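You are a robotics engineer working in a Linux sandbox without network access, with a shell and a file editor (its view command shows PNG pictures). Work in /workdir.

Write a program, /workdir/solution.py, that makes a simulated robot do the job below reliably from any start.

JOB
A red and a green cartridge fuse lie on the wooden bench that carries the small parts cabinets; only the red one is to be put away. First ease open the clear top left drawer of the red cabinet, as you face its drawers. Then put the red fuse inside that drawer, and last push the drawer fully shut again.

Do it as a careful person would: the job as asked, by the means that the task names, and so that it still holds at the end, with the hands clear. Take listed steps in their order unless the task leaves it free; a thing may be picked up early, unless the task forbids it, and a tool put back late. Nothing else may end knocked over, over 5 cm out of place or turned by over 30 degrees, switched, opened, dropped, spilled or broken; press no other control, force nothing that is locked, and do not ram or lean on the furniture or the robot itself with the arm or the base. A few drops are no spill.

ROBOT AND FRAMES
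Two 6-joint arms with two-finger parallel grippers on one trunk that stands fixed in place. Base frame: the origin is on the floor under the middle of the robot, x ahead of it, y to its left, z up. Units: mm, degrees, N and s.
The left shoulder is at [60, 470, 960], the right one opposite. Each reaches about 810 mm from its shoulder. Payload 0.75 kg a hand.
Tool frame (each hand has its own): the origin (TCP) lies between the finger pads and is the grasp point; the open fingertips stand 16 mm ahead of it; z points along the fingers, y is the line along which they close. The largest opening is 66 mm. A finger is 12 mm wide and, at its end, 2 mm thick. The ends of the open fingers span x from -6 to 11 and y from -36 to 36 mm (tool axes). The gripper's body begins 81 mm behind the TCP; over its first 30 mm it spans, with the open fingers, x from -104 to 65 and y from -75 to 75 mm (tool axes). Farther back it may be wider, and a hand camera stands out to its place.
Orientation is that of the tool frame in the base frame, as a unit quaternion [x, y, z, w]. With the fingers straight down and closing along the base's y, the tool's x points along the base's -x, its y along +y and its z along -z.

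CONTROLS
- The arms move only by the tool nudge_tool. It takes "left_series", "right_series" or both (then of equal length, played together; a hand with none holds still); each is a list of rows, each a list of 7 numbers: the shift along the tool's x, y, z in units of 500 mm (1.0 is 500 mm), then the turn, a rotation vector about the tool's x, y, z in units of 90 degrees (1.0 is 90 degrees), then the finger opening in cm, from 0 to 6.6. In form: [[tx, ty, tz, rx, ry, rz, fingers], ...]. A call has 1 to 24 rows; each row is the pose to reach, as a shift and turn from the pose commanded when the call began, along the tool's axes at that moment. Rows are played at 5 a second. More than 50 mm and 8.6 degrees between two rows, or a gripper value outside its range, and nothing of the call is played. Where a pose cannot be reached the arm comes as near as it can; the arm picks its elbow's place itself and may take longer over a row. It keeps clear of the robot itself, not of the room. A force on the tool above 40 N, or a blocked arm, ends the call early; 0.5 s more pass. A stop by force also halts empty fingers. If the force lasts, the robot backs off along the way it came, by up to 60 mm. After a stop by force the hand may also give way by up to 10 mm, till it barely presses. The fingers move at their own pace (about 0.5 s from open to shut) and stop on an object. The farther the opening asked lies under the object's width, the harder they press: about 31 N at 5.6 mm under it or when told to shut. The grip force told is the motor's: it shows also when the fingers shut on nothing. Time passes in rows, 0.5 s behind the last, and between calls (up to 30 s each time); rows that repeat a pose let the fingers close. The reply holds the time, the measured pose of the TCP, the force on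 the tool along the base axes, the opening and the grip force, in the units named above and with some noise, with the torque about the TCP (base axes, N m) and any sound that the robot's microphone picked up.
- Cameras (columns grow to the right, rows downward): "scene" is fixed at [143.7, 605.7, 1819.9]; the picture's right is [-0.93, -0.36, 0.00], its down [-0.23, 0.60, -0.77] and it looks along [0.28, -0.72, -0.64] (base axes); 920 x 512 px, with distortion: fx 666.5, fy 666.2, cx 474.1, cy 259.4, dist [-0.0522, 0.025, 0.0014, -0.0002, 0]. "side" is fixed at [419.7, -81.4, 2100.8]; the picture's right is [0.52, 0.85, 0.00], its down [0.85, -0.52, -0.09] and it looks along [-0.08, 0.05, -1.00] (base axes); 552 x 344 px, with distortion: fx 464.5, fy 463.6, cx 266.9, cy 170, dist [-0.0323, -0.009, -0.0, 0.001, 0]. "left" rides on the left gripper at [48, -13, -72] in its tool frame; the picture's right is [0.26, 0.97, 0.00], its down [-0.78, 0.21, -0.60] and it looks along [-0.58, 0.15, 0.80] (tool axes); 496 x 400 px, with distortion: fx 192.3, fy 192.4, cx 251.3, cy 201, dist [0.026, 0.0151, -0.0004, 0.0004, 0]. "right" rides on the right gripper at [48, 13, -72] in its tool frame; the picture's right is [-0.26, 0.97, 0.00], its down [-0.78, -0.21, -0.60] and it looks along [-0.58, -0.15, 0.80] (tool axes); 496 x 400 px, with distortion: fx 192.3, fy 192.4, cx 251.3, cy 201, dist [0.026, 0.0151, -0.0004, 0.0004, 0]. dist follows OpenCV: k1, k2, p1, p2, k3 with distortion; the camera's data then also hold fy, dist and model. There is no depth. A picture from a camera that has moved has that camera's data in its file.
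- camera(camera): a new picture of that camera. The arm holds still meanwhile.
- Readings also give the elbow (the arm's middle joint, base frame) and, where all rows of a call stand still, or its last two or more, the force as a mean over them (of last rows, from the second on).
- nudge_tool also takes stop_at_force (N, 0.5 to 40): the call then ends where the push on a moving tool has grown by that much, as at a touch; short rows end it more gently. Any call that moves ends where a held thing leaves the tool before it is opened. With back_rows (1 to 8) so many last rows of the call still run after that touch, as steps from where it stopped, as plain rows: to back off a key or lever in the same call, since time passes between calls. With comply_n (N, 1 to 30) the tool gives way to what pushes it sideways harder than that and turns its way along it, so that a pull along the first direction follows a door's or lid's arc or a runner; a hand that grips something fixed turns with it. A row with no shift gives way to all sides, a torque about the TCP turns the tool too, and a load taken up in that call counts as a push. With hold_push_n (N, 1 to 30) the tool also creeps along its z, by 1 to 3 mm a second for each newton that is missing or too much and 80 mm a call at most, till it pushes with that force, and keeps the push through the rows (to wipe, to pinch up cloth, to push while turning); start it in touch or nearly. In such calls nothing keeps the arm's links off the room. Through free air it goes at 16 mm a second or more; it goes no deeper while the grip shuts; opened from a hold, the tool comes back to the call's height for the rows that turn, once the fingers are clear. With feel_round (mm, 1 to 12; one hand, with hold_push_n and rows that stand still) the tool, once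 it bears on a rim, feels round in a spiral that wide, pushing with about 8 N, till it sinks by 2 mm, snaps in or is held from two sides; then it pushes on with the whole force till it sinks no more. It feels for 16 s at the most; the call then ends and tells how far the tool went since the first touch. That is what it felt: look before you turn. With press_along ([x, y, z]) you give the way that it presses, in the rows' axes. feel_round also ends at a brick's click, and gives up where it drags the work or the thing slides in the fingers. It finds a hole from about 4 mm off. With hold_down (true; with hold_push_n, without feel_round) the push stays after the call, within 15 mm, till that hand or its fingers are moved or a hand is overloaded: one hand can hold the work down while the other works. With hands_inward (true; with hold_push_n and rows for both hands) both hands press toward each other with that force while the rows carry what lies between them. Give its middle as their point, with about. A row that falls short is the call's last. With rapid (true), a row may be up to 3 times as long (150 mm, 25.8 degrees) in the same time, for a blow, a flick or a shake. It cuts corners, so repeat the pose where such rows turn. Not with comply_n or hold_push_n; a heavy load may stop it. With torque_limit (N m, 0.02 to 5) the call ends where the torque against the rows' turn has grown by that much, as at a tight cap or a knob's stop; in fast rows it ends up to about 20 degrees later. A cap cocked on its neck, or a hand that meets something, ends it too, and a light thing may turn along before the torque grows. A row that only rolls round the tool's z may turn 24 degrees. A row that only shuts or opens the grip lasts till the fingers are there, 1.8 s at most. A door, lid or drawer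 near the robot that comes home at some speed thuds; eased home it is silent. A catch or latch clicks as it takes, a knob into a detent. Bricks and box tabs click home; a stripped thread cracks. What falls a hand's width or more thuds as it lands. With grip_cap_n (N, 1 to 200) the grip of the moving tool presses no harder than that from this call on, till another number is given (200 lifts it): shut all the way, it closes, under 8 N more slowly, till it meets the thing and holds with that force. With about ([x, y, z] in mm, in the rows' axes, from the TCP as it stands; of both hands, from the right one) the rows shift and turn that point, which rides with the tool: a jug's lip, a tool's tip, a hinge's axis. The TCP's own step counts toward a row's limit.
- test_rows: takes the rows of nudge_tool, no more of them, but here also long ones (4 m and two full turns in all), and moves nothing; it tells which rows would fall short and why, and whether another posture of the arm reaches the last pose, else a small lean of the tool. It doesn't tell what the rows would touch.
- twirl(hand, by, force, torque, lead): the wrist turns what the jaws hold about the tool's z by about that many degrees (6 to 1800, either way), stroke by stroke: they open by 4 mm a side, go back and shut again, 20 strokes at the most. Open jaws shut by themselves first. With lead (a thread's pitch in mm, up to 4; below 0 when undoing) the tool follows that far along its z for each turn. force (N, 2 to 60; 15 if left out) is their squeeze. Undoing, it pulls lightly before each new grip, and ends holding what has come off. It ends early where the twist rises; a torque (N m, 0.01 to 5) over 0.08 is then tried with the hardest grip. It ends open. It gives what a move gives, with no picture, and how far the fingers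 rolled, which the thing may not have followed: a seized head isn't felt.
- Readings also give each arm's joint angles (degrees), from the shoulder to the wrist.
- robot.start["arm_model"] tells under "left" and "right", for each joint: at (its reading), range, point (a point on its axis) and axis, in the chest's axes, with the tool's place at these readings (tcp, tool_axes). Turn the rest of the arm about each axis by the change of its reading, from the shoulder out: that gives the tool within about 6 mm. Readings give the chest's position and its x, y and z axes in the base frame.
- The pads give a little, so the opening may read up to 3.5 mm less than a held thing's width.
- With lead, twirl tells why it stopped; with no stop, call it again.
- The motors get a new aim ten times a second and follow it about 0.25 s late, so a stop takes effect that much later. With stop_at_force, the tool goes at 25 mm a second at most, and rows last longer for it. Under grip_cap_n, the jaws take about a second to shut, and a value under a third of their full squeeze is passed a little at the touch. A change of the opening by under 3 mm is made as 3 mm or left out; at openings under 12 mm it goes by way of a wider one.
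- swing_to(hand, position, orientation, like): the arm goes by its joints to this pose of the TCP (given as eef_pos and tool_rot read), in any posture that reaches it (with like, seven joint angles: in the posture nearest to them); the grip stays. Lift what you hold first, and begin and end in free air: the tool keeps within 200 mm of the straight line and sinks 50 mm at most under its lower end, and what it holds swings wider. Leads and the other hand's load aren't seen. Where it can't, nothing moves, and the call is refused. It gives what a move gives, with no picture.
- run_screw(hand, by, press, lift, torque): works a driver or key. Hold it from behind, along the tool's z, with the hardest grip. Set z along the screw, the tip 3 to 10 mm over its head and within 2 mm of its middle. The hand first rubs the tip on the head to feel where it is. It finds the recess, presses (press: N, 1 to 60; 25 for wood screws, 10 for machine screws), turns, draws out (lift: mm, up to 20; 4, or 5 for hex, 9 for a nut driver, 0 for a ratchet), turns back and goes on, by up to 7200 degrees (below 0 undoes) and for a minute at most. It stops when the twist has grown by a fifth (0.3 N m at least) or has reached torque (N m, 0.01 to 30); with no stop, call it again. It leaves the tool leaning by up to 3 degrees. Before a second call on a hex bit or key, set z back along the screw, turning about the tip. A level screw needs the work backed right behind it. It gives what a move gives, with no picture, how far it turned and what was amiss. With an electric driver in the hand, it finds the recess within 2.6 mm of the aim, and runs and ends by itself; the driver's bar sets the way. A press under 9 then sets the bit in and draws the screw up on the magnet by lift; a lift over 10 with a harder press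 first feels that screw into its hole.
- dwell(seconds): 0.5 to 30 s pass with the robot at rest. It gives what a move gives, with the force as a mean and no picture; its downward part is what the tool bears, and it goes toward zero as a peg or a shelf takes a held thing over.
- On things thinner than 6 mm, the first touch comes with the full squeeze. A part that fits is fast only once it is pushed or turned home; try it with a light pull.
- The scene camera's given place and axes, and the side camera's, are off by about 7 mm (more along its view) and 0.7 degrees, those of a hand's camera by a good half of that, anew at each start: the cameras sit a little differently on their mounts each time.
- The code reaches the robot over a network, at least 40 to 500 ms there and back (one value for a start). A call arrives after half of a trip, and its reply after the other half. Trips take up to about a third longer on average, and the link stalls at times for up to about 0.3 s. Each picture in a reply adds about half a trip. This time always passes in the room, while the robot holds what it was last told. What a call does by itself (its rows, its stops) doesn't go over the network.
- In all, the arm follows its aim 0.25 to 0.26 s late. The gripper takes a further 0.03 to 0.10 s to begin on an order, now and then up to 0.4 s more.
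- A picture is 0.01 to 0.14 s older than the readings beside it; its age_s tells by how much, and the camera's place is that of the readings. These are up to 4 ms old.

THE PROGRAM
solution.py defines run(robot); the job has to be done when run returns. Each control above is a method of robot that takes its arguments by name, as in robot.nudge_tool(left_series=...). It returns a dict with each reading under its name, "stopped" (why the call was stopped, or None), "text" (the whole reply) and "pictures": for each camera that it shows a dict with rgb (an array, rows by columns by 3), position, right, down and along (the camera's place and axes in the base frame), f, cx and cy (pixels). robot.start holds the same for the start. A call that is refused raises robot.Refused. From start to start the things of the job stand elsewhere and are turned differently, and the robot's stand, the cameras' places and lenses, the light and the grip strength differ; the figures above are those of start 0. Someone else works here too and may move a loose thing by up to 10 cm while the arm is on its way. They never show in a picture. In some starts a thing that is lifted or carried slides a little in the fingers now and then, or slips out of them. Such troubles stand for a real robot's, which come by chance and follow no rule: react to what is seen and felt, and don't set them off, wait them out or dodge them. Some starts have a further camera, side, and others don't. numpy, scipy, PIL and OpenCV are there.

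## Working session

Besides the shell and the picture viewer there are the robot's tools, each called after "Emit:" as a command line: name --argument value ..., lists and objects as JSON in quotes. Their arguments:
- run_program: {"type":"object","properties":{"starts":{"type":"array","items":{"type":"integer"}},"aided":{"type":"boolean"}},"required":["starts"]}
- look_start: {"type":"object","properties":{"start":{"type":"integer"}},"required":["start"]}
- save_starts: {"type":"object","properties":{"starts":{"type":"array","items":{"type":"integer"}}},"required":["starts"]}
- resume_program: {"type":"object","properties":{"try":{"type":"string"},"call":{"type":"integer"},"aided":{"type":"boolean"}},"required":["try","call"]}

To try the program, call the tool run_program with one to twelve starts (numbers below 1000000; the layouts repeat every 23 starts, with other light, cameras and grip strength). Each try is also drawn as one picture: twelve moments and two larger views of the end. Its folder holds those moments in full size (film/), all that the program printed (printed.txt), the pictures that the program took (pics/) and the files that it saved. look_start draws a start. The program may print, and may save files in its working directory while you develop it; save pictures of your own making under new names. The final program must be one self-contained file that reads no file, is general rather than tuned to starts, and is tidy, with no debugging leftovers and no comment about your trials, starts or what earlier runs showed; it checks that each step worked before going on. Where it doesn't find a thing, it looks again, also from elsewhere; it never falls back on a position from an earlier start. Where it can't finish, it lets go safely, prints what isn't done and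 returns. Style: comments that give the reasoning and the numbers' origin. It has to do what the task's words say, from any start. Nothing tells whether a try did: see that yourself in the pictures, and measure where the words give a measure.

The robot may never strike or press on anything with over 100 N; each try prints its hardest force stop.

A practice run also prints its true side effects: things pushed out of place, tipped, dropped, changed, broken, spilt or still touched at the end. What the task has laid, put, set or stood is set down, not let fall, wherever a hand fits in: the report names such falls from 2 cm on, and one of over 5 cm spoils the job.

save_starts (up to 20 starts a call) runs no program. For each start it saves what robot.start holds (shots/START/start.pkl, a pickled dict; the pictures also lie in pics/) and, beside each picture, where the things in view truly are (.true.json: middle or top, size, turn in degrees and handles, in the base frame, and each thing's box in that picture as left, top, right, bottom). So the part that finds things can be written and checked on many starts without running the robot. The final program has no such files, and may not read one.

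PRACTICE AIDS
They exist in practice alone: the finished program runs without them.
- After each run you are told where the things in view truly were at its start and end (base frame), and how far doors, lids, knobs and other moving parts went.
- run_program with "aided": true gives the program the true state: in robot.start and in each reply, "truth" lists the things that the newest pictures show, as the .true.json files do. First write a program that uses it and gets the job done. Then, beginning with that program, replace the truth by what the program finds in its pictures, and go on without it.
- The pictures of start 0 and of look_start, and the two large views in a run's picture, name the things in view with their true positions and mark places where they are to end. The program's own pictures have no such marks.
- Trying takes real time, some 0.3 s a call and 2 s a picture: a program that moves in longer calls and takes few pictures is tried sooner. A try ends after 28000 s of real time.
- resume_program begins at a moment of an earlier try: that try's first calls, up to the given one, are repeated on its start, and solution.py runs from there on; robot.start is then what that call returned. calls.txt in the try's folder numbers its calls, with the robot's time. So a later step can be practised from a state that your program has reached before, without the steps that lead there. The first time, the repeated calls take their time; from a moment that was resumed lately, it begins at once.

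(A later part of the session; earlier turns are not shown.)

```bash
cd /workdir/dev && cat p1_base.py p3_arm.py
```

```text
"""Put the red cartridge fuse into the top left drawer of the red cabinet.

The arms are soft and their readings are off by millimetres and degrees, while the
fingers fit into the drawer with only a few millimetres to spare. So all work is
planned in the bench frame, which is fixed to the red cabinet, and a hand finds
its true pose in that frame by fitting the grid of drawers in its own picture.

The steps: find the cabinet, pinch the drawer's tab and pull, pick up the fuse (and
lay it down anew where it lies badly for the drawer), set it into the drawer, see
that it lies there, and push the drawer shut.

Bench frame: the origin is in the cabinet's front face, behind the drawer's pull tab;
x points into the cabinet, y to the left, z up. Lengths are in mm, angles in radians.
"""
import cv2
import numpy as np
from scipy.ndimage import map_coordinates
from scipy.optimize import least_squares
from scipy.spatial.transform import Rotation

DEG = np.pi / 180
RNG = np.random.default_rng(0)

# The furniture, measured in pictures that were rectified on the grid of drawers.
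PITCH_Y, PITCH_Z = 97.0, 73.0           # from one drawer to the next
CELL_Y, CELL_TOP, CELL_BOTTOM = 45.0, 28.0, -37.0   # a drawer's opening in the frame
CABINET_LOW = np.array([0.0, -344.0, -263.0])       # the red cabinet's corners
CABINET_HIGH = np.array([158.0, 53.0, 37.0])
YELLOW_Y = 450.0                        # the yellow twin is bolted down this far left
BENCH_Z, BENCH_FRONT, BENCH_RIGHT, BENCH_LEFT = -263.0, -190.0, -395.0, 557.0
BENCH_HEIGHT = 860.0                    # of its top over the floor
DRAWER_FRONT = -3.0                     # a shut drawer stands proud of the frame
TAB_DEPTH, TAB_HALF = 17.0, 29.0        # its pull tab, a level plate 2.6 thick
DRAWER_HALF, DRAWER_WALL = 44.0, 2.5
DRAWER_FLOOR, DRAWER_RIM, DRAWER_TRAVEL = -32.0, 27.0, 125.0
FUSE_HALF, FUSE_RADIUS = 38.0, 10.0     # over the brass caps
BODY_HALF, BODY_RADIUS = 26.7, 8.5      # the coloured part between them

# The hand (tool frame), measured in side views. Each row is a section of a finger:
# z, least x, greatest x, and its thickness outward from half the opening.
FINGER = np.array([[16, -2, 8, 1.5], [0, -7.5, 12, 8], [-20, -14, 20, 16],
                   [-40, -20, 34, 24], [-50, -21, 34, 26], [-78, -17, 27, 26]])
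TIP = np.array([3.0, 0.0, 16.0])        # midway between the fingertips
WIDE_OPEN = 66.0


class Trouble(Exception):
    """A step that could not be done."""


# ---------------------------------------------------------------- small tools

def unit(v):
    v = np.asarray(v, float)
    return v / np.maximum(np.linalg.norm(v, axis=-1, keepdims=True), 1e-9)


def turn(axis, angle):
    """Rotation matrices about x, y or z (axis 0, 1, 2) for an array of angles."""
    angle = np.asarray(angle, float)
    i, j = (axis + 1) % 3, (axis + 2) % 3
    m = np.zeros(angle.shape + (3, 3))
    m[..., axis, axis] = 1
    m[..., i, i] = m[..., j, j] = np.cos(angle)
    m[..., j, i] = np.sin(angle)
    m[..., i, j] = -np.sin(angle)
    return m


def flip(m):
    return np.swapaxes(m, -1, -2)


def apply(m, v):
    return (m @ np.asarray(v, float)[..., None])[..., 0]


def rotvec(m):
    return Rotation.from_matrix(m).as_rotvec()


def lack(value, wanted):
    """By how much a value falls short."""
    return np.maximum(wanted - value, 0)


def lattice(*sides):
    """All points of a regular grid; each side is (first, last, count)."""
    grids = np.meshgrid(*[np.linspace(*side) for side in sides])
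    return np.stack(grids, -1).reshape(-1, len(sides))


def search(score, start, spread, rounds, keep=20):
    """Maximise score(candidates, scale) by sampling ever closer round the best ones.

    spread holds standard deviations, or is a Cholesky factor; rounds lists
    (number of samples, share of the spread). Returns the best and its score.
    """
    best = np.atleast_2d(np.asarray(start, float))
    spread = np.asarray(spread, float)
    spread = np.diag(spread) if spread.ndim == 1 else spread
    for count, scale in rounds:
        steps = scale * RNG.normal(size=(count, best.shape[1])) @ spread.T
        tried = np.r_[best, best[RNG.integers(len(best), size=count)] + steps]
        values = np.concatenate([score(part, scale) for part in
                                 np.array_split(tried, 1 + len(tried) // 1000)])
        best = tried[np.argsort(-values)[:keep]]
    return best[0], float(values.max())


# ---------------------------------------------------------------- kinematics

class Linkage:
    """An arm as waist, shoulder, elbow and a roll-pitch-roll wrist, in closed form.

    Poses are measured from the shoulder, along the base's axes. With all angles zero
    the arm lies stretched along x. Only the posture with the elbow up and the wrist
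    pitched down is used, so that no path crosses the wrist's singularity.
    """
    TOOL = np.array([[0, 0, 1], [0, 1, 0], [-1, 0, 0]], float)

    def __init__(self, start, name):
        model = start["arm_model"][name]
        real = [0, 1, 3, 4, 5, 6]       # the third of the seven joints is rigid
        chest = np.array(start["chest axes"], float).T
        points = np.array(model["point"])[real] @ chest.T
        axes = np.array(model["axis"])[real] @ chest.T
        tcp = chest @ model["tcp"]
        self.shoulder = points[1] + start["chest position"]
        self.upper, self.fore, self.hand = np.linalg.norm(
            [points[2] - points[1], points[4] - points[2], tcp - points[4]], axis=1)
        tool = chest @ np.array(model["tool_axes"]).T
        q = self.inverse(tcp - points[1], tool)[0]
        side = turn(2, q[0])[:, 1]
        own = np.array([[0, 0, 1], side, side, points[4] - points[2], side, tool[:, 2]])
        sign = np.sign((own * axes).sum(1))[:, None]
        room = (np.array(model["range"]) - np.array(model["at"])[:, None])[real] * DEG
        self.low, self.high = np.sort(q[:, None] + sign * room, axis=1).T
        self.low[2], self.low[4] = 0.0, 5 * DEG

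    def forward(self, q):
        """TCP, tool axes, elbow and wrist for joint angles (..., 6)."""
        waist = turn(2, q[..., 0])
        fore = waist @ turn(1, q[..., 1] + q[..., 2])
        elbow = self.upper * (waist @ turn(1, q[..., 1]))[..., 0]
        wrist = elbow + self.fore * fore[..., 0]
        axes = fore @ turn(0, q[..., 3]) @ turn(1, q[..., 4]) @ turn(0, q[..., 5]) @ self.TOOL
        return wrist + self.hand * axes[..., 2], axes, elbow, wrist

    def inverse(self, tcp, axes):
        """Joint angles, and how much farther the wrist could reach (below 0: too far)."""
        wrist = tcp - self.hand * axes[..., 2]
        far = np.linalg.norm(wrist, axis=-1)
        a, b = self.upper, self.fore
        bend = np.arccos(np.clip((far ** 2 - a * a - b * b) / (2 * a * b), -1, 1))
        waist = np.arctan2(wrist[..., 1], wrist[..., 0])
        lift = -np.arcsin(wrist[..., 2] / far) - np.arctan2(b * np.sin(bend), a + b * np.cos(bend))
        m = flip(turn(2, waist) @ turn(1, lift + bend)) @ axes @ self.TOOL.T
        q = np.stack([waist, lift, bend, np.arctan2(m[..., 1, 0], -m[..., 2, 0]),
                      np.arccos(np.clip(m[..., 0, 0], -1, 1)),
                      np.arctan2(m[..., 0, 1], m[..., 0, 2])], -1)
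        return q, a + b - far

    def slack(self, q):
        """The least distance of any joint but the elbow from its limits."""
        return np.delete(np.minimum(q - self.low, self.high - q), 2, axis=-1).min(-1)


# ---------------------------------------------------------------- obstacles

def hand_balls(name, opening, spacing):
    """The hand as balls (x, y, z, radius) in the tool frame.

    The edges of the fingers and of the rail they run on are strings of points, with
    the given spacing.
    """
    z = np.linspace(16, -78, int(94 / spacing) + 2)
    low, high, thick = (np.interp(-z, -FINGER[:, 0], FINGER[:, k]) for k in (1, 2, 3))
    balls = [np.c_[x, side * (opening / 2 + thick), z, 0 * z]
             for x in (low, high) for side in (-1, 1)]
    y = np.linspace(-75, 75, int(150 / spacing) + 2)
    balls += [np.c_[x + 0 * y, y, 0 * y - 78, 0 * y] for x in (-20, 26)]
    balls.append([[x, side * 75, -100, 0] for x in (-20, 33) for side in (-1, 1)])
    lens = 13 if name == "right" else -13
    balls.append([[55, lens, -82, 15], [38, lens, -88, 9]])            # the camera in use
    balls.append([[x, side * 8, z, 21] for x, z in ((-90, -120), (-72, -126))
                  for side in (-1, 1)] + [[-45, 0, -126, 14]])         # the large camera
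    balls.append([[-3, 0, z, 36] for z in (-122, -150, -178, -205)])   # motor and wrist
    return np.vstack(balls)


def box(x, y, z):
    return np.array([x, y, z], float).T


class Room:
    """What the arms must keep off, as boxes in the bench frame, and the green fuse."""

    def __init__(self):
        self.travel = 0.0       # how far the drawer stands out
        self.green = None       # the green fuse, once it has been seen

    def walls(self, hollow):
        """The cabinets and the drawer: as its walls if hollow, else as a solid block."""
        front, inner = -self.travel, DRAWER_HALF - DRAWER_WALL
        tab, tall = front - TAB_DEPTH, (DRAWER_FLOOR - 3, DRAWER_RIM)
        # One block covers both cabinets and the two that stand back to back with them.
        cabinets = box((0, 330), (CABINET_LOW[1], CABINET_HIGH[1] + YELLOW_Y),
                       (BENCH_Z, CABINET_HIGH[2]))
        if hollow:
            # The walls are thickened outward, so that none fits between two balls.
            return [cabinets, box((tab, front + DRAWER_WALL), (-60, 60), tall),
                    box((tab, 0), (inner, 60), tall), box((tab, 0), (-60, -inner), tall)]
        all_tabs = box((-TAB_DEPTH, 0), (-3 * PITCH_Y - TAB_HALF, YELLOW_Y + TAB_HALF),
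                       (-3 * PITCH_Z - 2, 2))
        return [cabinets, all_tabs,
                box((front + DRAWER_FRONT, 0), (-DRAWER_HALF, DRAWER_HALF), tall),
                box((tab, front), (-TAB_HALF, TAB_HALF), (-2, 2))]


# The bench's level is kept everywhere: the arms' stand is nearly as high.
BENCH = box((-2000, 2000), (-2000, 2000), (-2000, BENCH_Z))


def gap_to_box(points, radii, block):
    """The least gap between balls (..., n, 3) and a box; below 0 inside it."""
    out = [np.maximum(np.float32(a) - points[..., k], points[..., k] - np.float32(b))
           for k, (a, b) in enumerate(block.T)]
    deep = np.minimum(np.maximum(np.maximum(out[0], out[1]), out[2]), 0)
    return (np.sqrt(sum(np.maximum(d, 0) ** 2 for d in out)) + deep - radii).min(-1)


def gap_to_fuse(points, radii, fuse):
    """The least gap between balls (..., n, 3) and a fuse that lies on the bench."""
    if fuse is None:
        return np.full(points.shape[:-2], 1000.0)
    # The caps are square, so the rod that stands for the fuse is a little long and thick.
    offset = points - fuse.middle
    along = np.clip(offset @ fuse.axis, 4 - FUSE_HALF, FUSE_HALF - 4)
    apart = np.linalg.norm(offset - along[..., None] * fuse.axis, axis=-1)
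    return (apart - FUSE_RADIUS - 1 - radii).min(-1)


def crowding(gaps, wanted):
    """The cost of gaps that are smaller than wanted."""
    return (lack(gaps, wanted) ** 2).sum(-1)


class Fuse:
    """A fuse's middle, the direction of its length, and how well it matched its picture."""

    def __init__(self, middle, axis, match=0.0):
        self.middle, self.axis, self.match = np.asarray(middle, float), unit(axis), match

    @classmethod  #DEBUG
    def on_bench(cls, x, y, yaw):  #DEBUG
        return cls([x, y, BENCH_Z + FUSE_RADIUS], [np.cos(yaw), np.sin(yaw), 0])  #DEBUG
    @property
    def upright(self):
        return abs(self.axis[2]) > 0.7

    @property
    def yaw(self):
        return np.arctan2(self.axis[1], self.axis[0])

    def balls(self):
        along = np.linspace(3 - FUSE_HALF, FUSE_HALF - 3, 8)[:, None]
        return np.c_[self.middle + along * self.axis, np.full(8, FUSE_RADIUS)]


# ---------------------------------------------------------------- an arm

# With the elbow bent less than this, the arm's height is erratic: by 6 mm at 16 degrees.
STEADY_BEND = 26 * DEG
# Under this bend the joints' friction alone reads as up to 37 N along the arm, so that
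# with some noise it passes the limit of 40 N in free air.
SHAKY_BEND = 35 * DEG


def pose_at(stance):
    """TCP and tool axes of stances (x, y, z, yaw, lean, roll).

    With the angles at zero the fingers point down and the hand's camera is ahead of
    them, along x. Lean lifts the fingers toward the heading, yaw; roll is about it.
    """
    stance = np.asarray(stance, float)
    yaw, lean, roll = np.moveaxis(stance[..., 3:], -1, 0)
    return stance[..., :3], turn(2, yaw) @ turn(0, roll) @ turn(1, -lean) @ np.diag([1, -1, -1])


def shifted(stance, by):
    by = np.asarray(by, float)
    return stance + np.concatenate([by, 0 * by], -1)


class Arm:
    """One arm: what it reads, where its hand truly is, and how it is moved."""

    # A joint that is to turn less than this is left alone: about 0.5 mm at the TCP.
    STILL = np.array([0.05, 0.05, 0.07, 0.15, 0.15, 0.3]) * DEG
    # The readings' errors: the task gives 2 to 6 degrees at the hand, but only some
    # millimetres at its tips, so most of it must lie in the wrist.
    OFFSET_SIGMA = np.array([0.6, 0.6, 0.8, 2.8, 2.0, 2.8]) * DEG

    def __init__(self, robot, name, room):
        self.robot, self.name, self.room = robot, name, room
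        self.link = Linkage(robot.start, name)
        self.side = np.sign(self.link.shoulder[1])
        self.note(robot.start)
        self.home = self.reading
        # Where the joints were last sent, the command that takes them there, and the
        # small shift of the TCP that makes up for what the model of their lag misses.
        self.aim = self.command = self.commanded_pose = None
        self.trim = np.zeros(3)
        self.opening, self.held = WIDE_OPEN, None
        self.clicked = False    # whether a click was heard while it moved
        # The state: true joint angles minus readings, and the shoulder's place.
        self.state, self.cov = np.r_[np.zeros(6), self.link.shoulder], None
        self.fitted_at, self.located = self.reading, False
        view = View(robot.start["pictures"][name])
        tcp, axes = self.link.forward(self.reading)[:2]
        self.given_lens = (view.place - self.link.shoulder - tcp) @ axes
        self.lens, self.lens_axes = self.given_lens, axes.T @ view.axes
        self.first_shot = view, self.width

    def note(self, reply):
        tcp = np.array(reply[self.name + "_eef_pos"]) - self.link.shoulder
        axes = Rotation.from_quat(reply[self.name + "_tool_rot"]).as_matrix()
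        self.reading = self.link.inverse(tcp, axes)[0]
        self.angles = list(reply[self.name + "_joint angles"])
        self.width = reply[self.name + "_gripper_width"]

    # ------------------------------------------------------------ where it is

    def set_bench(self, origin, yaw):
< truncated lines 336-368 >
...he errors change with posture: by up to their own size over a quarter turn.
        share = min(np.abs(self.reading - self.fitted_at).max() / (90 * DEG) + 0.05, 1)
        cov = self.cov + np.diag(np.r_[share * self.OFFSET_SIGMA, 0.5, 0.5, 0.5]) ** 2
        fit = fit_grid(view, self.lens_pose, self.state, cov)
        before = self.pose()  #DEBUG
        self.located = fit is not None
        if self.located:
            self.state, self.cov, self.fitted_at = fit[0], fit[1], self.reading
        view.place, view.axes = self.lens_pose(self.state)
        debug_look(self, view, before, fit)  #DEBUG
        return view

    def look(self):
        return self.locate(self.picture())

    def fix(self):
        """Look till the true pose is known; from farther back more drawers are in view."""
        for _ in range(4):
            view = self.look()
            if self.located:
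                return view
            tcp, axes = self.pose()
            self.move(self.link.inverse(tcp + [-20, 0, 10] - self.state[6:], axes)[0], 12)
        raise Trouble("the %s hand can't make out the drawers" % self.name)

    # ------------------------------------------------------------ what it can do

    def joints(self, stances):
        """True joint angles for stances, and their strain: 0 where all is in easy reach."""
        tcp, axes = pose_at(stances)
        q, spare = self.link.inverse(tcp - self.state[6:], axes)
        # 7 mm short of full stretch, the elbow is still bent by about 17 degrees.
        return q, lack(spare, 7) + self.cramp(q)

    def cramp(self, q):
        """By how many degrees a joint is nearer than 8 to its limit."""
        return lack(self.link.slack(q - self.state[:6]) / DEG, 8)

    def shape(self, opening, spacing):
        balls = hand_balls(self.name, opening, spacing)
        return balls if self.held is None else np.r_[balls, self.held.balls()]

    def gaps(self, q, balls, hollow=False, landing=False):
        """The gaps (..., k) from the fingers and from the rest of the arm to each obstacle.

        When landing, the fingers and what they hold may touch the bench.
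        """
        tcp, axes, elbow, wrist = self.link.forward(q)
        # Six more balls, of 38 mm radius, cover the forearm.
        forearm = np.stack([wrist + s * (elbow - wrist) for s in np.linspace(0.1, 1, 6)], -2)
        points = np.concatenate([tcp[..., None, :] + balls[:, :3] @ flip(axes), forearm], -2)
        points = (points + self.state[6:]).astype(np.float32)
        radii = np.r_[balls[:, 3], np.full(6, 38)].astype(np.float32)
        front = np.r_[balls[:, 2] > -70, np.zeros(6, bool)]
        found = []
        for group, lands in ((front, landing), (~front, False)):
            part = points[..., group, :], radii[group]
            blocks = self.room.walls(hollow) + ([] if lands else [BENCH])
            found += [gap_to_box(*part, block) for block in blocks]
            found.append(gap_to_fuse(*part, self.room.green))
        return np.stack(found, -1)

    def exposure(self, q):
        """The cost of carrying the fuse where a fall could take it off the bench or onto
        the green one. It bounces aside by up to about half the height of its fall."""
        if self.held is None:
            return 0.0
        tcp, axes = self.link.forward(q)[:2]
        middle = tcp + self.state[6:] + axes @ self.held.middle
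        # Over 120 mm inside the edge, the fuse's end would be at the drawers' tabs.
        bounce = np.minimum(20 + (middle[..., 2] - BENCH_Z) / 2, 120)
        cost = 0.3 * lack(middle[..., 0] - BENCH_FRONT, bounce) ** 2
        if self.room.green is not None:
            apart = np.linalg.norm((middle - self.room.green.middle)[..., :2], axis=-1)
            cost += 0.05 * lack(apart, bounce) ** 2
        return cost

    # ------------------------------------------------------------ moving

    def lag(self, q):
        """Each joint's sag under gravity, and half the band in which friction holds it.

        Both grow with the weight's lever (in m). The numbers, in degrees, are a fit of
        readings against commands in free air; it is good to about 1 mm at the TCP.
        """
        _, axes, elbow, wrist = self.link.forward(q)
        lever = np.cos([q[1], q[1] + q[2]]) @ [self.link.upper, 0.4 * self.link.fore] / 1000
        twist = np.cross(axes[:, 2], unit(wrist - elbow))[2]
        sag = np.array([0, 0.32 + 3.94 * lever, 0.41, 0.37 * twist, 0, 0])
        half = np.array([0.12, 0.53 + 2.45 * lever, 0.43, 0.15, 0.12, 0.14])
        return sag * DEG, half * DEG

    def sync(self):
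        """Command the pose that the arm has: rows count from the commanded pose, which
        isn't told, and is unknown at the start and after a stop."""
        self.aim, self.trim = self.reading, np.zeros(3)
        self.command = self.aim - self.lag(self.aim)[0]
        self.commanded_pose = tcp, axes = self.link.forward(self.command)[:2]
        try:
            self.note(self.robot.swing_to(
                hand=self.name, position=(tcp + self.link.shoulder).tolist(),
                orientation=Rotation.from_matrix(axes).as_quat().tolist(), like=self.angles))
        except self.robot.Refused:
            print("  SYNC REFUSED")  #DEBUG
            self.command = self.reading
            self.commanded_pose = self.link.forward(self.reading)[:2]

    def send(self, commands):
        """Play joint commands as rows of nudge_tool; False where a call was stopped."""
        for part in np.array_split(commands, 1 + (len(commands) - 1) // 24):
            start, start_axes = self.commanded_pose
            tcp, axes = self.link.forward(part)[:2]
            tcp += self.trim
            shifts, turns = (tcp - start) @ start_axes, rotvec(start_axes.T @ axes)
            rows = np.c_[shifts / 500, turns / (90 * DEG), np.full(len(part), self.opening / 10)]
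            reply = self.robot.nudge_tool(**{self.name + "_series": rows.tolist()})
            self.note(reply)
            self.force = np.array(reply[self.name + "_contact_force"])  #DEBUG
            debug_sound(self, reply)  #DEBUG
            self.clicked |= "click" in reply["text"]
            self.command, self.commanded_pose = part[-1], (tcp[-1], axes[-1])
            if self.width < 10:     # the fuse's body reads 15 mm or more
                if self.held is not None: print("  LOST at", self.pose()[0].round())  #DEBUG
                self.held = None
            if reply["stopped"]:
                print("  STOPPED", reply["stopped"], self.pose()[0].round())  #DEBUG
                say("  STOPPED", reply["stopped"][:70], self.pose()[0], self.force, self.reading / DEG)  #DEBUG
                self.sync()
                return False
        return True

    def rows_between(self, a, b, pace):
        """Joint rows from a to b, in steps of at most pace mm and pace / 6 degrees."""
        tcp, axes = self.link.forward(np.linspace(a, b, 9))[:2]
        shift = np.linalg.norm(np.diff(tcp, axis=0), axis=1).max()
        spin = np.linalg.norm(rotvec(flip(axes[:-1]) @ axes[1:]), axis=1).max() / DEG
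        return list(np.linspace(a, b, 2 + int(8 * max(shift, 6 * spin) / pace))[1:])

    def commands_along(self, goals, pace):
        """Joint commands that bring the readings through goals, at pace mm a row.

        Each joint's command leads by its lag, which turns over with its direction. It
        ends in the middle of the friction band, where the joint doesn't creep.
        """
        rows = [self.command]
        for goal in goals:
            way = np.sign(goal - self.aim) * (np.abs(goal - self.aim) > self.STILL)
            self.way = way  #DEBUG
            for row in self.rows_between(self.aim, goal, pace):
                sag, half = self.lag(row)
                rows.append(row - sag + way * half)
            self.aim = np.where(way == 0, self.aim, goal)
        stride = rows[-1] - rows[-2] if len(rows) > 2 else 0
        # The arm follows 0.25 s late, so the last stride is eased in and then held.
        rows[-1:] = [rows[-1] - share * stride for share in (0.45, 0.15, 0, 0, 0)]
        rows.append(self.aim - sag)
        # A pace of 40 keeps every step within a row's limits of 50 mm and 8.6 degrees.
        return np.vstack([self.rows_between(a, b, 40) for a, b in zip(rows, rows[1:])])

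    def distance_to(self, tcp):
        return np.linalg.norm(tcp - self.link.forward(self.reading)[0])

    def move(self, path, pace=28.0, touch=False):
        """Go through true joint angles; False where something stopped that.

        What is missed in free air, that is without touch, goes into the trim.
        """
        if self.command is None:
            self.sync()
        goals = np.atleast_2d(path) - self.state[:6]
        goals[:, 2] = np.maximum(goals[:, 2], 8 * DEG)      # never quite stretched
        end = self.link.forward(goals[-1])[0]
        while True:
            loaded, to_go = self.held is not None, self.distance_to(end)
            if self.send(self.commands_along(goals, pace)):
                break
            # The way is still good where the fuse has slipped out, or where a nearly
            # straight arm was stopped while it made headway.
            slipped = loaded and self.held is None
            friction = self.reading[2] < SHAKY_BEND and self.distance_to(end) < to_go - 1.5
            if not (slipped or friction):
                return False
            goals = goals[np.abs(goals - self.reading).max(1).argmin():]
        missed = self.link.forward(self.aim)[0] - self.link.forward(self.reading)[0]
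        debug_move(self, self.way, touch, missed)  #DEBUG
        if not touch and self.aim[2] > STEADY_BEND:
            self.trim = np.clip(self.trim + 0.35 * missed, -5, 5)
        return True

    def follow(self, stances, pace, touch=False):
        return self.move(self.joints(np.array(stances))[0], pace, touch)

    def grip(self, opening):
        """Open or shut the fingers with the arm at rest; returns the width reached."""
        self.opening = opening
        if opening > 0:
            self.held = None
        for _ in range(2):      # a stop by force also halts the fingers
            if self.send(np.tile(self.command, (3, 1))):
                break
        return self.width

    def miss(self, stance):
        """How far the hand is from a stance; a degree counts as 1 mm, as at the fingers' root."""
        (tcp, axes), (goal, goal_axes) = self.pose(), pose_at(stance)
        return max(np.linalg.norm(tcp - goal), np.linalg.norm(rotvec(axes.T @ goal_axes)) / DEG)

    def settle(self, stance, within, pace=12.0):
        """Go straight to a stance nearby, correcting till it is met."""
        for _ in range(4):
            if self.miss(stance) < within:
                break
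            if not self.follow(stance, pace):
                return False
        return self.miss(stance) < within + 2.5

    def sink(self, stance):
        """Come down the last millimetres to a stance's height, by the shoulder alone.

        A nearly straight arm's height is erratic when shoulder and elbow work against
        each other, while the shoulder alone moves it surely.
        """
        goal = self.joints(stance)[0]
        per_mm = np.eye(6)[1] / np.linalg.norm(stance[:2] - self.state[6:8])
        for over in (6, 3, 0, -3):
            self.move(goal - over * per_mm, 5, touch=True)
            if self.pose()[0][2] < stance[2] + 2:
                return

    def feel(self, stance, direction, reach, stride):
        """Step on from a stance until something holds the hand back; returns whether it did.

        Friction hides forces under 15 N from the readings. But the arm gives by 1 mm for
        2 to 4 N, so it tells of a light touch when the hand makes less than half a stride
        and is behind by a whole one, on top of its usual error of 1 mm.
        """
        behind, before = (stride + 1) * max(STEADY_BEND / self.aim[2], 1) ** 1.5, np.inf
        for distance in np.arange(0, reach, stride):
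            goal = shifted(stance, distance * np.array(direction))
            if not self.follow(goal, 6, touch=True):
                return True
            short = (goal[:3] - self.pose()[0]) @ direction
            if short > max(behind, before + stride / 2):
                return True
            before = short
        return False

    def route(self, goal):
        """A path to true joint angles round all obstacles.

        The straight line in joint space is bent by three sine waves a joint. With a fuse
        in the hand, the first free path won't do: it is searched harder for a safe one.
        """
        start = self.reading + self.state[:6]
        balls = self.shape(max(self.opening, self.width), 32)
        spread = np.outer([1, 0.5, 0.25], [8, 10, 14, 12, 12, 20]).ravel() * DEG

        def paths(bends, count):
            t = np.linspace(0, 1, count + 1)[:, None]
            waves = np.sin(np.pi * t * [1, 2, 3])
            return start + t * (goal - start) + waves @ bends.reshape(-1, 3, 6)

        def score(bends, _):
            q = paths(bends, 20)
            tcp = self.link.forward(q)[0]
            cost = crowding(self.gaps(q, balls), 35) + self.exposure(q)
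            cost += 30 * (self.cramp(q) ** 2 + lack(q[..., 2] / DEG, 15) ** 2)
            # Costs count by the way gone, or it would pay to leap through an obstacle.
            gone = np.linalg.norm(np.gradient(tcp, axis=1), axis=-1) + 10
            return -((cost / 600 + 0.02) * gone).sum(1) - 4 * ((bends / spread) ** 2).sum(1)

        for effort in (0, 1, 2, 4, 6) if self.held is None else (3, 4, 6, 6):
            bends = np.zeros(18)
            if effort:
                rounds = [(100 * effort, scale) for scale in np.geomspace(1.0, 0.04, 11)]
                bends = search(score, bends, spread * effort ** 0.5, rounds, keep=6)[0]
            path = paths(bends, 120)[0]
            gaps = self.gaps(path, balls).min(-1)
            # The path keeps 15 mm off, except close to ends that lie nearer than that.
            near_end = np.minimum(gaps[0] + np.arange(121), gaps[-1] + np.arange(121)[::-1]) - 5
            wanted = np.minimum(near_end, 15 if effort else 35)
            if (gaps > wanted).all() and self.cramp(path).max() < 7:
                debug_route(self, effort, gaps, bends, path)  #DEBUG
                return path[::6][1:] if effort else path[-1:]
        raise Trouble("the %s arm found no free way" % self.name)

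    def travel(self, goal):
        """After a stop the hand first checks where it is, and then tries a new route."""
        for _ in range(5):
            if self.move(self.route(goal)):
                return
            self.look()
        raise Trouble("something blocks the %s arm" % self.name)

    def go(self, stance):
        self.travel(self.joints(stance)[0])

    def go_home(self):
        if np.abs(self.reading - self.home).max() > 5 * DEG:
            self.travel(self.home + self.state[:6])
```

```bash
cd /workdir/dev && cat p4_plan.py; cat t17.py; sed -n 62,100p p3_arm.py
```

```text
# ---------------------------------------------------------------- planning

# Costs are in square millimetres of missing gap (see crowding); the weights of other
# terms say how much gap a degree or a millimetre of each is worth.

PICK_OPENING = 38.0     # 10 mm of play a side round the fuse's 18 mm body
DROP_OPENING = 23.0     # the drawer is only 83 mm wide, and the fingers' roots add 52
PICK_LEAN = 38 * DEG    # the wrist can't reach the drawer with much less, and with much
                        # more the hand's rail meets the drawer's rim
PICK_AHEAD = 10.0       # a fuse held beyond its middle hangs lower when the hand leans more;
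                        # this leaves the fingers 7 mm short of the cap
HOVER = 42.0            # this far back from a grasp the tips clear any fuse by 15 mm
# A fuse in the tool frame, as the grasp for the drawer holds it.
HELD_AXIS = np.array([np.cos(PICK_LEAN), 0, np.sin(PICK_LEAN)])
USUAL_HOLD = Fuse([3, 0, 7] - PICK_AHEAD * HELD_AXIS, HELD_AXIS)


def back_off(stance, distance):
    """Stances that far back along the way in: halfway between up and along the fingers."""
    return shifted(stance, distance * unit([0, 0, 1] - pose_at(stance)[1][..., 2]))


def grasp_at(middle, heading, lean, roll):
    """Stances with the fingers round a lying fuse's point and their tips on the bench."""
    angles = np.stack(np.broadcast_arrays(heading, lean, roll), -1)
    axes = pose_at(np.concatenate([0 * angles, angles], -1))[1]
    slope = np.abs(axes[..., 2, :])
    # The lowest corner of the tips is 5 mm to the side in x and 10.5 mm in y.
    bite = (FUSE_RADIUS - slope[..., :2] @ [5, 10.5]) / np.maximum(slope[..., 2], 0.1)
    between = TIP - bite[..., None] * [0, 0, 1]
    return np.concatenate([middle - apply(axes, between), angles], -1)


def bench_cost(arm, stances, balls):
    """The cost of coming down to stances at the bench, and whether they can be done."""
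    q, strain = arm.joints(np.stack([back_off(stances, d) for d in (0, 28, 56)], -2))
    gaps = arm.gaps(q, balls, landing=True).min(-2)
    strain = strain.max(-1)
    cost = crowding(gaps, 20) + 50 * strain ** 2 + (lack(q[..., 0, 2], STEADY_BEND) / DEG) ** 2
    return cost, (gaps.min(-1) > 7) & (strain < 2)      # 7 mm is twice the hand's usual error


def detour(arm, stances):
    """A small cost for turning the joints, so that of like plans the nearest is kept."""
    return 20 * np.abs(arm.joints(stances)[0] - arm.reading).sum(-1)


def plan_upright_grasp(arm, fuse, balls):
    """Leaning back by a right angle, the hand gets its usual hold on an upright fuse."""
    angles = lattice((0, 355, 72), (-6, 6, 3), (0, 0, 1)) * DEG + [0, PICK_LEAN - 90 * DEG, 0]
    axes = pose_at(np.c_[0 * angles, angles])[1]
    stances = np.c_[fuse.middle - axes @ USUAL_HOLD.middle, angles]
    cost, possible = bench_cost(arm, stances, balls)
    cost = np.where(possible, cost + detour(arm, stances), np.inf)
    return (stances[cost.argmin()], cost.min()) if possible.any() else None


def plan_grasp(arm, fuse, for_drawer):
    """The best grasp of a fuse on the bench as (stance, cost), or None.

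    For the drawer the fuse must sit squarely in the leaning hand. Just to shift it on
    the bench, the hand may be rolled or askew and may hold it off its middle.
    """
    balls = hand_balls(arm.name, PICK_OPENING, 24)
    if fuse.upright:
        return plan_upright_grasp(arm, fuse, balls)
    # A grasp is: how far askew, lean, roll, and how far from the fuse's middle.
    wanted = np.array([0, PICK_LEAN, 0, PICK_AHEAD] if for_drawer else [0, 20 * DEG, 0, 0])
    allowed = np.array([4 * DEG, 12 * DEG, 12 * DEG, 5] if for_drawer else
                       [30 * DEG, 55 * DEG, 36 * DEG, 20])

    def judge(grasps):
        heading, lean, roll, shift = grasps.T
        ahead = shift * np.sign(np.cos(heading - fuse.yaw))
        stances = grasp_at(fuse.middle + ahead[:, None] * fuse.axis, heading, lean, roll)
        askew = (heading - fuse.yaw + np.pi / 2) % np.pi - np.pi / 2
        off = np.abs(np.c_[askew, lean, roll, shift] - wanted) / allowed
        cost, possible = bench_cost(arm, stances, balls)
        cost += (150 * off ** 2 + 1e5 * lack(-off, -0.9) ** 2).sum(1)
        return stances, cost + detour(arm, stances), possible & (off.max(1) < 1)

    found = []
    for heading in (fuse.yaw, fuse.yaw + np.pi):
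        best = search(lambda grasps, _: -judge(grasps)[1], wanted + [heading, 0, 0, 0],
                      allowed / 2, ((400, 1.0), (200, 0.4), (150, 0.15), (100, 0.05)), keep=8)[0]
        stances, cost, possible = judge(best[None])
        if possible[0]:
            found.append((stances[0], cost[0]))
    return min(found, key=lambda plan: plan[1], default=None)


def plan_lookout(arm, grasp):
    """A roomy stance near a grasp, with its spot and many drawers in the camera's view."""
    balls = arm.shape(PICK_OPENING, 32)
    points = np.r_[[grasp[:3]], BOTH_OUTLINES[0][::7]]
    steps = np.array([30, 30, 25, 8 * DEG, 8 * DEG, 8 * DEG])

    def score(stances, _):
        q, strain = arm.joints(stances)
        tcp, axes = pose_at(stances)
        local = (points - (tcp + axes @ arm.lens)[:, None]) @ (axes @ arm.lens_axes)
        depth = np.maximum(local[..., 2], 1)
        right, down = local[..., 0] / depth, local[..., 1] / depth
        # The fingers leave the picture free from its top down to 17 degrees over its axis.
        free = (np.abs(right) < 1.2) & (down > -0.98) & (down < -0.3) & (depth < 380)
        cost = crowding(arm.gaps(q, balls), 45) + arm.exposure(q) + 50 * strain ** 2
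        cost += 10 * lack(free.sum(1), 20)
        # The spot lies amid that part and 220 mm off, so a fuse moved by 10 cm still shows.
        cost += 400 * right[:, 0] ** 2 + 3000 * (down[:, 0] + 0.5) ** 2
        cost += 0.02 * (depth[:, 0] - 220) ** 2
        cost += 6 * (((stances - grasp) / steps)[:, 3:] ** 2).sum(1)
        return -cost - 300 * np.abs(q[:, 5] - arm.joints(grasp)[0][5])

    return search(score, back_off(grasp, 130), steps,
                  ((400, 1.2), (300, 0.7), (200, 0.4), (200, 0.2)), keep=8)[0]


def resting(held, middle, angles, floor):
    """Stances that bring a held fuse's middle over (x, y) and it or the tips onto a floor.

    Also returns how far the fuse's middle has yet to sink when it is let go there.
    """
    axes = pose_at(np.c_[0 * angles, angles])[1]
    tips = np.array([[x, y, TIP[2], 0] for x in (-2, 8) for y in (-11, 11)])
    low = np.r_[held.balls(), tips]
    z = floor - (axes[:, 2] @ low[:, :3].T - low[:, 3]).min(1)
    offset = axes @ held.middle
    return (np.c_[middle - offset[:, :2], z, angles], z + offset[:, 2] - floor - FUSE_RADIUS)


def plan_spot(arm, grasp, placer):
    """Where arm should lay its fuse down so that placer can grasp it for the drawer.

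    The hand leans so that the fuse is level, and is rolled as it was in the grasp.
    Failing any other spot, the fuse goes back to where it was taken from.
    """
    tilt = np.arctan(arm.held.axis[2] / arm.held.axis[0]), grasp[5]
    balls = arm.shape(PICK_OPENING, 32)
    empty = hand_balls(placer.name, PICK_OPENING, 32)
    here = arm.pose()[0]

    def next_cost(middle, heading):
        point = middle + PICK_AHEAD * turn(2, heading)[..., 0]
        return bench_cost(placer, grasp_at(point, heading, PICK_LEAN, 0.0), empty)[0]

    def judge(spots):
        angles = np.c_[spots[:, 2], np.tile(tilt, (len(spots), 1))]
        stances = resting(arm.held, spots[:, :2], angles, BENCH_Z)[0]
        cost, possible = bench_cost(arm, stances, balls)
        axis = pose_at(stances)[1] @ arm.held.axis
        yaw = np.arctan2(axis[:, 1], axis[:, 0])
        middle = np.c_[spots[:, :2], np.full(len(spots), BENCH_Z + FUSE_RADIUS)]
        # The fuse may come to lie a little turned, so the next grasp must allow for that.
        cost += np.min([sum(next_cost(middle, yaw + end + off * DEG) for off in (-15, 15))
                        for end in (0, np.pi)], 0)
        cost += 0.05 * (spots[:, 0] + 110) ** 2     # well clear of tabs and the bench's edge
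        cost += 0.1 * np.linalg.norm(spots[:, :2] - here[:2], axis=1)
        cost += 20 * np.abs(arm.joints(stances)[0][:, 5] - arm.reading[5])
        return stances, cost, possible

    seeds = lattice((-110, -110, 1), (-250, 350, 21), (0, 345 * DEG, 24))
    best = search(lambda spots, _: -judge(spots)[1], seeds, [10, 15, 8 * DEG],
                  ((0, 1.0), (150, 1.0), (100, 0.3)), keep=8)[0]
    stances, _, possible = judge(best[None])
    return stances[0] if possible[0] else grasp


def plan_drawer(arm, held):
    """Stances from the fuse's place in the drawer up into the open, and their cost.

    Returns None where the arm can't set the fuse down there. The arm is nearly at full
    stretch and the fingers nearly fill the drawer, so lean, yaw and roll are traded
    against the gaps, level by level.
    """
    balls = np.r_[hand_balls(arm.name, DROP_OPENING, 5), held.balls()]
    steps = np.array([8, 2, 4, 3 * DEG, 4 * DEG, 2 * DEG])

    def cost_of(stances, wanted):
        q, strain = arm.joints(stances)
        gaps = arm.gaps(q, balls, hollow=True)
        cost = crowding(gaps, wanted) + 10 * crowding(gaps, 1) + 4 * strain ** 2
        return cost + 0.3 * (lack(q[..., 2], STEADY_BEND) / DEG) ** 2, gaps.min(-1), strain

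    def lowest(guesses):
        stances, fall = resting(held, guesses[:, :2], guesses[:, 3:], DRAWER_FLOOR)
        height = np.abs(guesses[:, 2]) + 1
        stances[:, 2] += height
        cost, gap, strain = cost_of(stances, 7)
        fall += height      # kept under 14 mm if possible: from 20 mm on it counts as a drop
        return stances, cost + 0.25 * fall ** 2 + 12 * lack(-fall, -14) ** 2, gap, strain, fall

    # A search may get stuck with a finger beyond a wall, so there are three.
    rounds = [(250, scale) for scale in np.geomspace(1.2, 0.05, 7)]
    best = max((search(lambda guesses, _: -lowest(guesses)[1],
                       [-arm.room.travel / 2, 0, height, 0, lean * DEG, 0], steps, rounds, keep=8)
                for height, lean in ((2, 38), (6, 44), (10, 50))), key=lambda found: found[1])[0]
    stance, cost, gap, strain, fall = (part[0] for part in lowest(best[None]))
    debug_plan(arm, stance, cost, gap, strain, fall)  #DEBUG
    if gap < -2.5 or strain > 5 or fall > 30:   # the soft arm yields 2.5 mm to a light touch
        return None
    # The way out rises by 13 mm a level, till the hand is 14 mm clear of the whole drawer.
    way = [stance]
    while arm.gaps(arm.joints(way[-1])[0], balls).min() < 14 and len(way) < 10:
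        above = shifted(way[-1], [0, 0, 13])

        def score(stances, _):
            swerve = (((stances - above) / steps) ** 2).sum(1)
            return -cost_of(stances, 6 + 2 * len(way))[0] - 4 * swerve

        way.append(search(score, above, steps * [1, 1, 0, 1, 1, 1],
                          ((150, 0.7), (120, 0.3), (100, 0.1)), keep=6)[0])
    return np.array(way), cost


import sys
a=sys.argv[1:]; sys.argv=['x']; __name__='m'
exec(open('mock.py').read())
np.set_printoptions(precision=0,suppress=True,linewidth=220)
def debug_route(arm,effort,gaps,bends,path):
    EFF.append(effort)
    if arm.held is not None and len(path):
        t,ax=arm.link.forward(path[::10])[:2]; m=t+arm.state[6:]+ax@arm.held.middle
        if np.ptp(m[:,2])>150: print(np.c_[m,gaps[::10],path[::10,2]/DEG,np.degrees(np.arcsin((ax@arm.held.axis)[:,2]))].T)
for s in a: print(trial(int(s)))

    # ------------------------------------------------------------ where it is

    def set_bench(self, origin, yaw):
        """Work in the bench frame, which the fixed cameras give to 18 mm and 1.5 degrees."""
        x, y, z = (self.link.shoulder - origin) @ turn(2, yaw)
        self.state = np.r_[-yaw, np.zeros(5), x, y, z]
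        swing = np.r_[-1, np.zeros(5), y, -x, 0] * 1.5 * DEG
        self.cov = np.diag(np.r_[self.OFFSET_SIGMA, 18, 18, 8]) ** 2 + np.outer(swing, swing)
        self.fitted_at = self.reading

    def pose(self, states=None):
        """The true TCP and tool axes in the bench frame."""
        states = self.state if states is None else states
        tcp, axes = self.link.forward(self.reading + states[..., :6])[:2]
        return tcp + states[..., 6:], axes

    def lens_pose(self, states):
        tcp, axes = self.pose(states)
        return tcp + axes @ self.lens, axes @ self.lens_axes

    def picture(self):
        """A new picture; the reading is renewed from it, since the joints creep."""
        view = View(self.robot.camera(camera=self.name)["pictures"][self.name])
        axes = view.axes @ self.lens_axes.T
        tcp = view.place - axes @ self.given_lens - self.link.shoulder
        self.reading = self.link.inverse(tcp, axes)[0]
        return view

    def learn_mount(self, view):
        """Find the camera's true place from this picture and the start's."""
        shots = [self.first_shot, (view, self.width)]
        self.lens = fit_mount(shots, self.given_lens, self.lens_axes)

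    def locate(self, view):
        """Correct the state on the grid of drawers and give the view its true pose."""
        # The errors change with posture: by up to their own size over a quarter turn.
        share = min(np.abs(self.reading - self.fitted_at).max() / (90 * DEG) + 0.05, 1)
        cov = self.cov + np.diag(np.r_[share * self.OFFSET_SIGMA, 0.5, 0.5, 0.5]) ** 2
```

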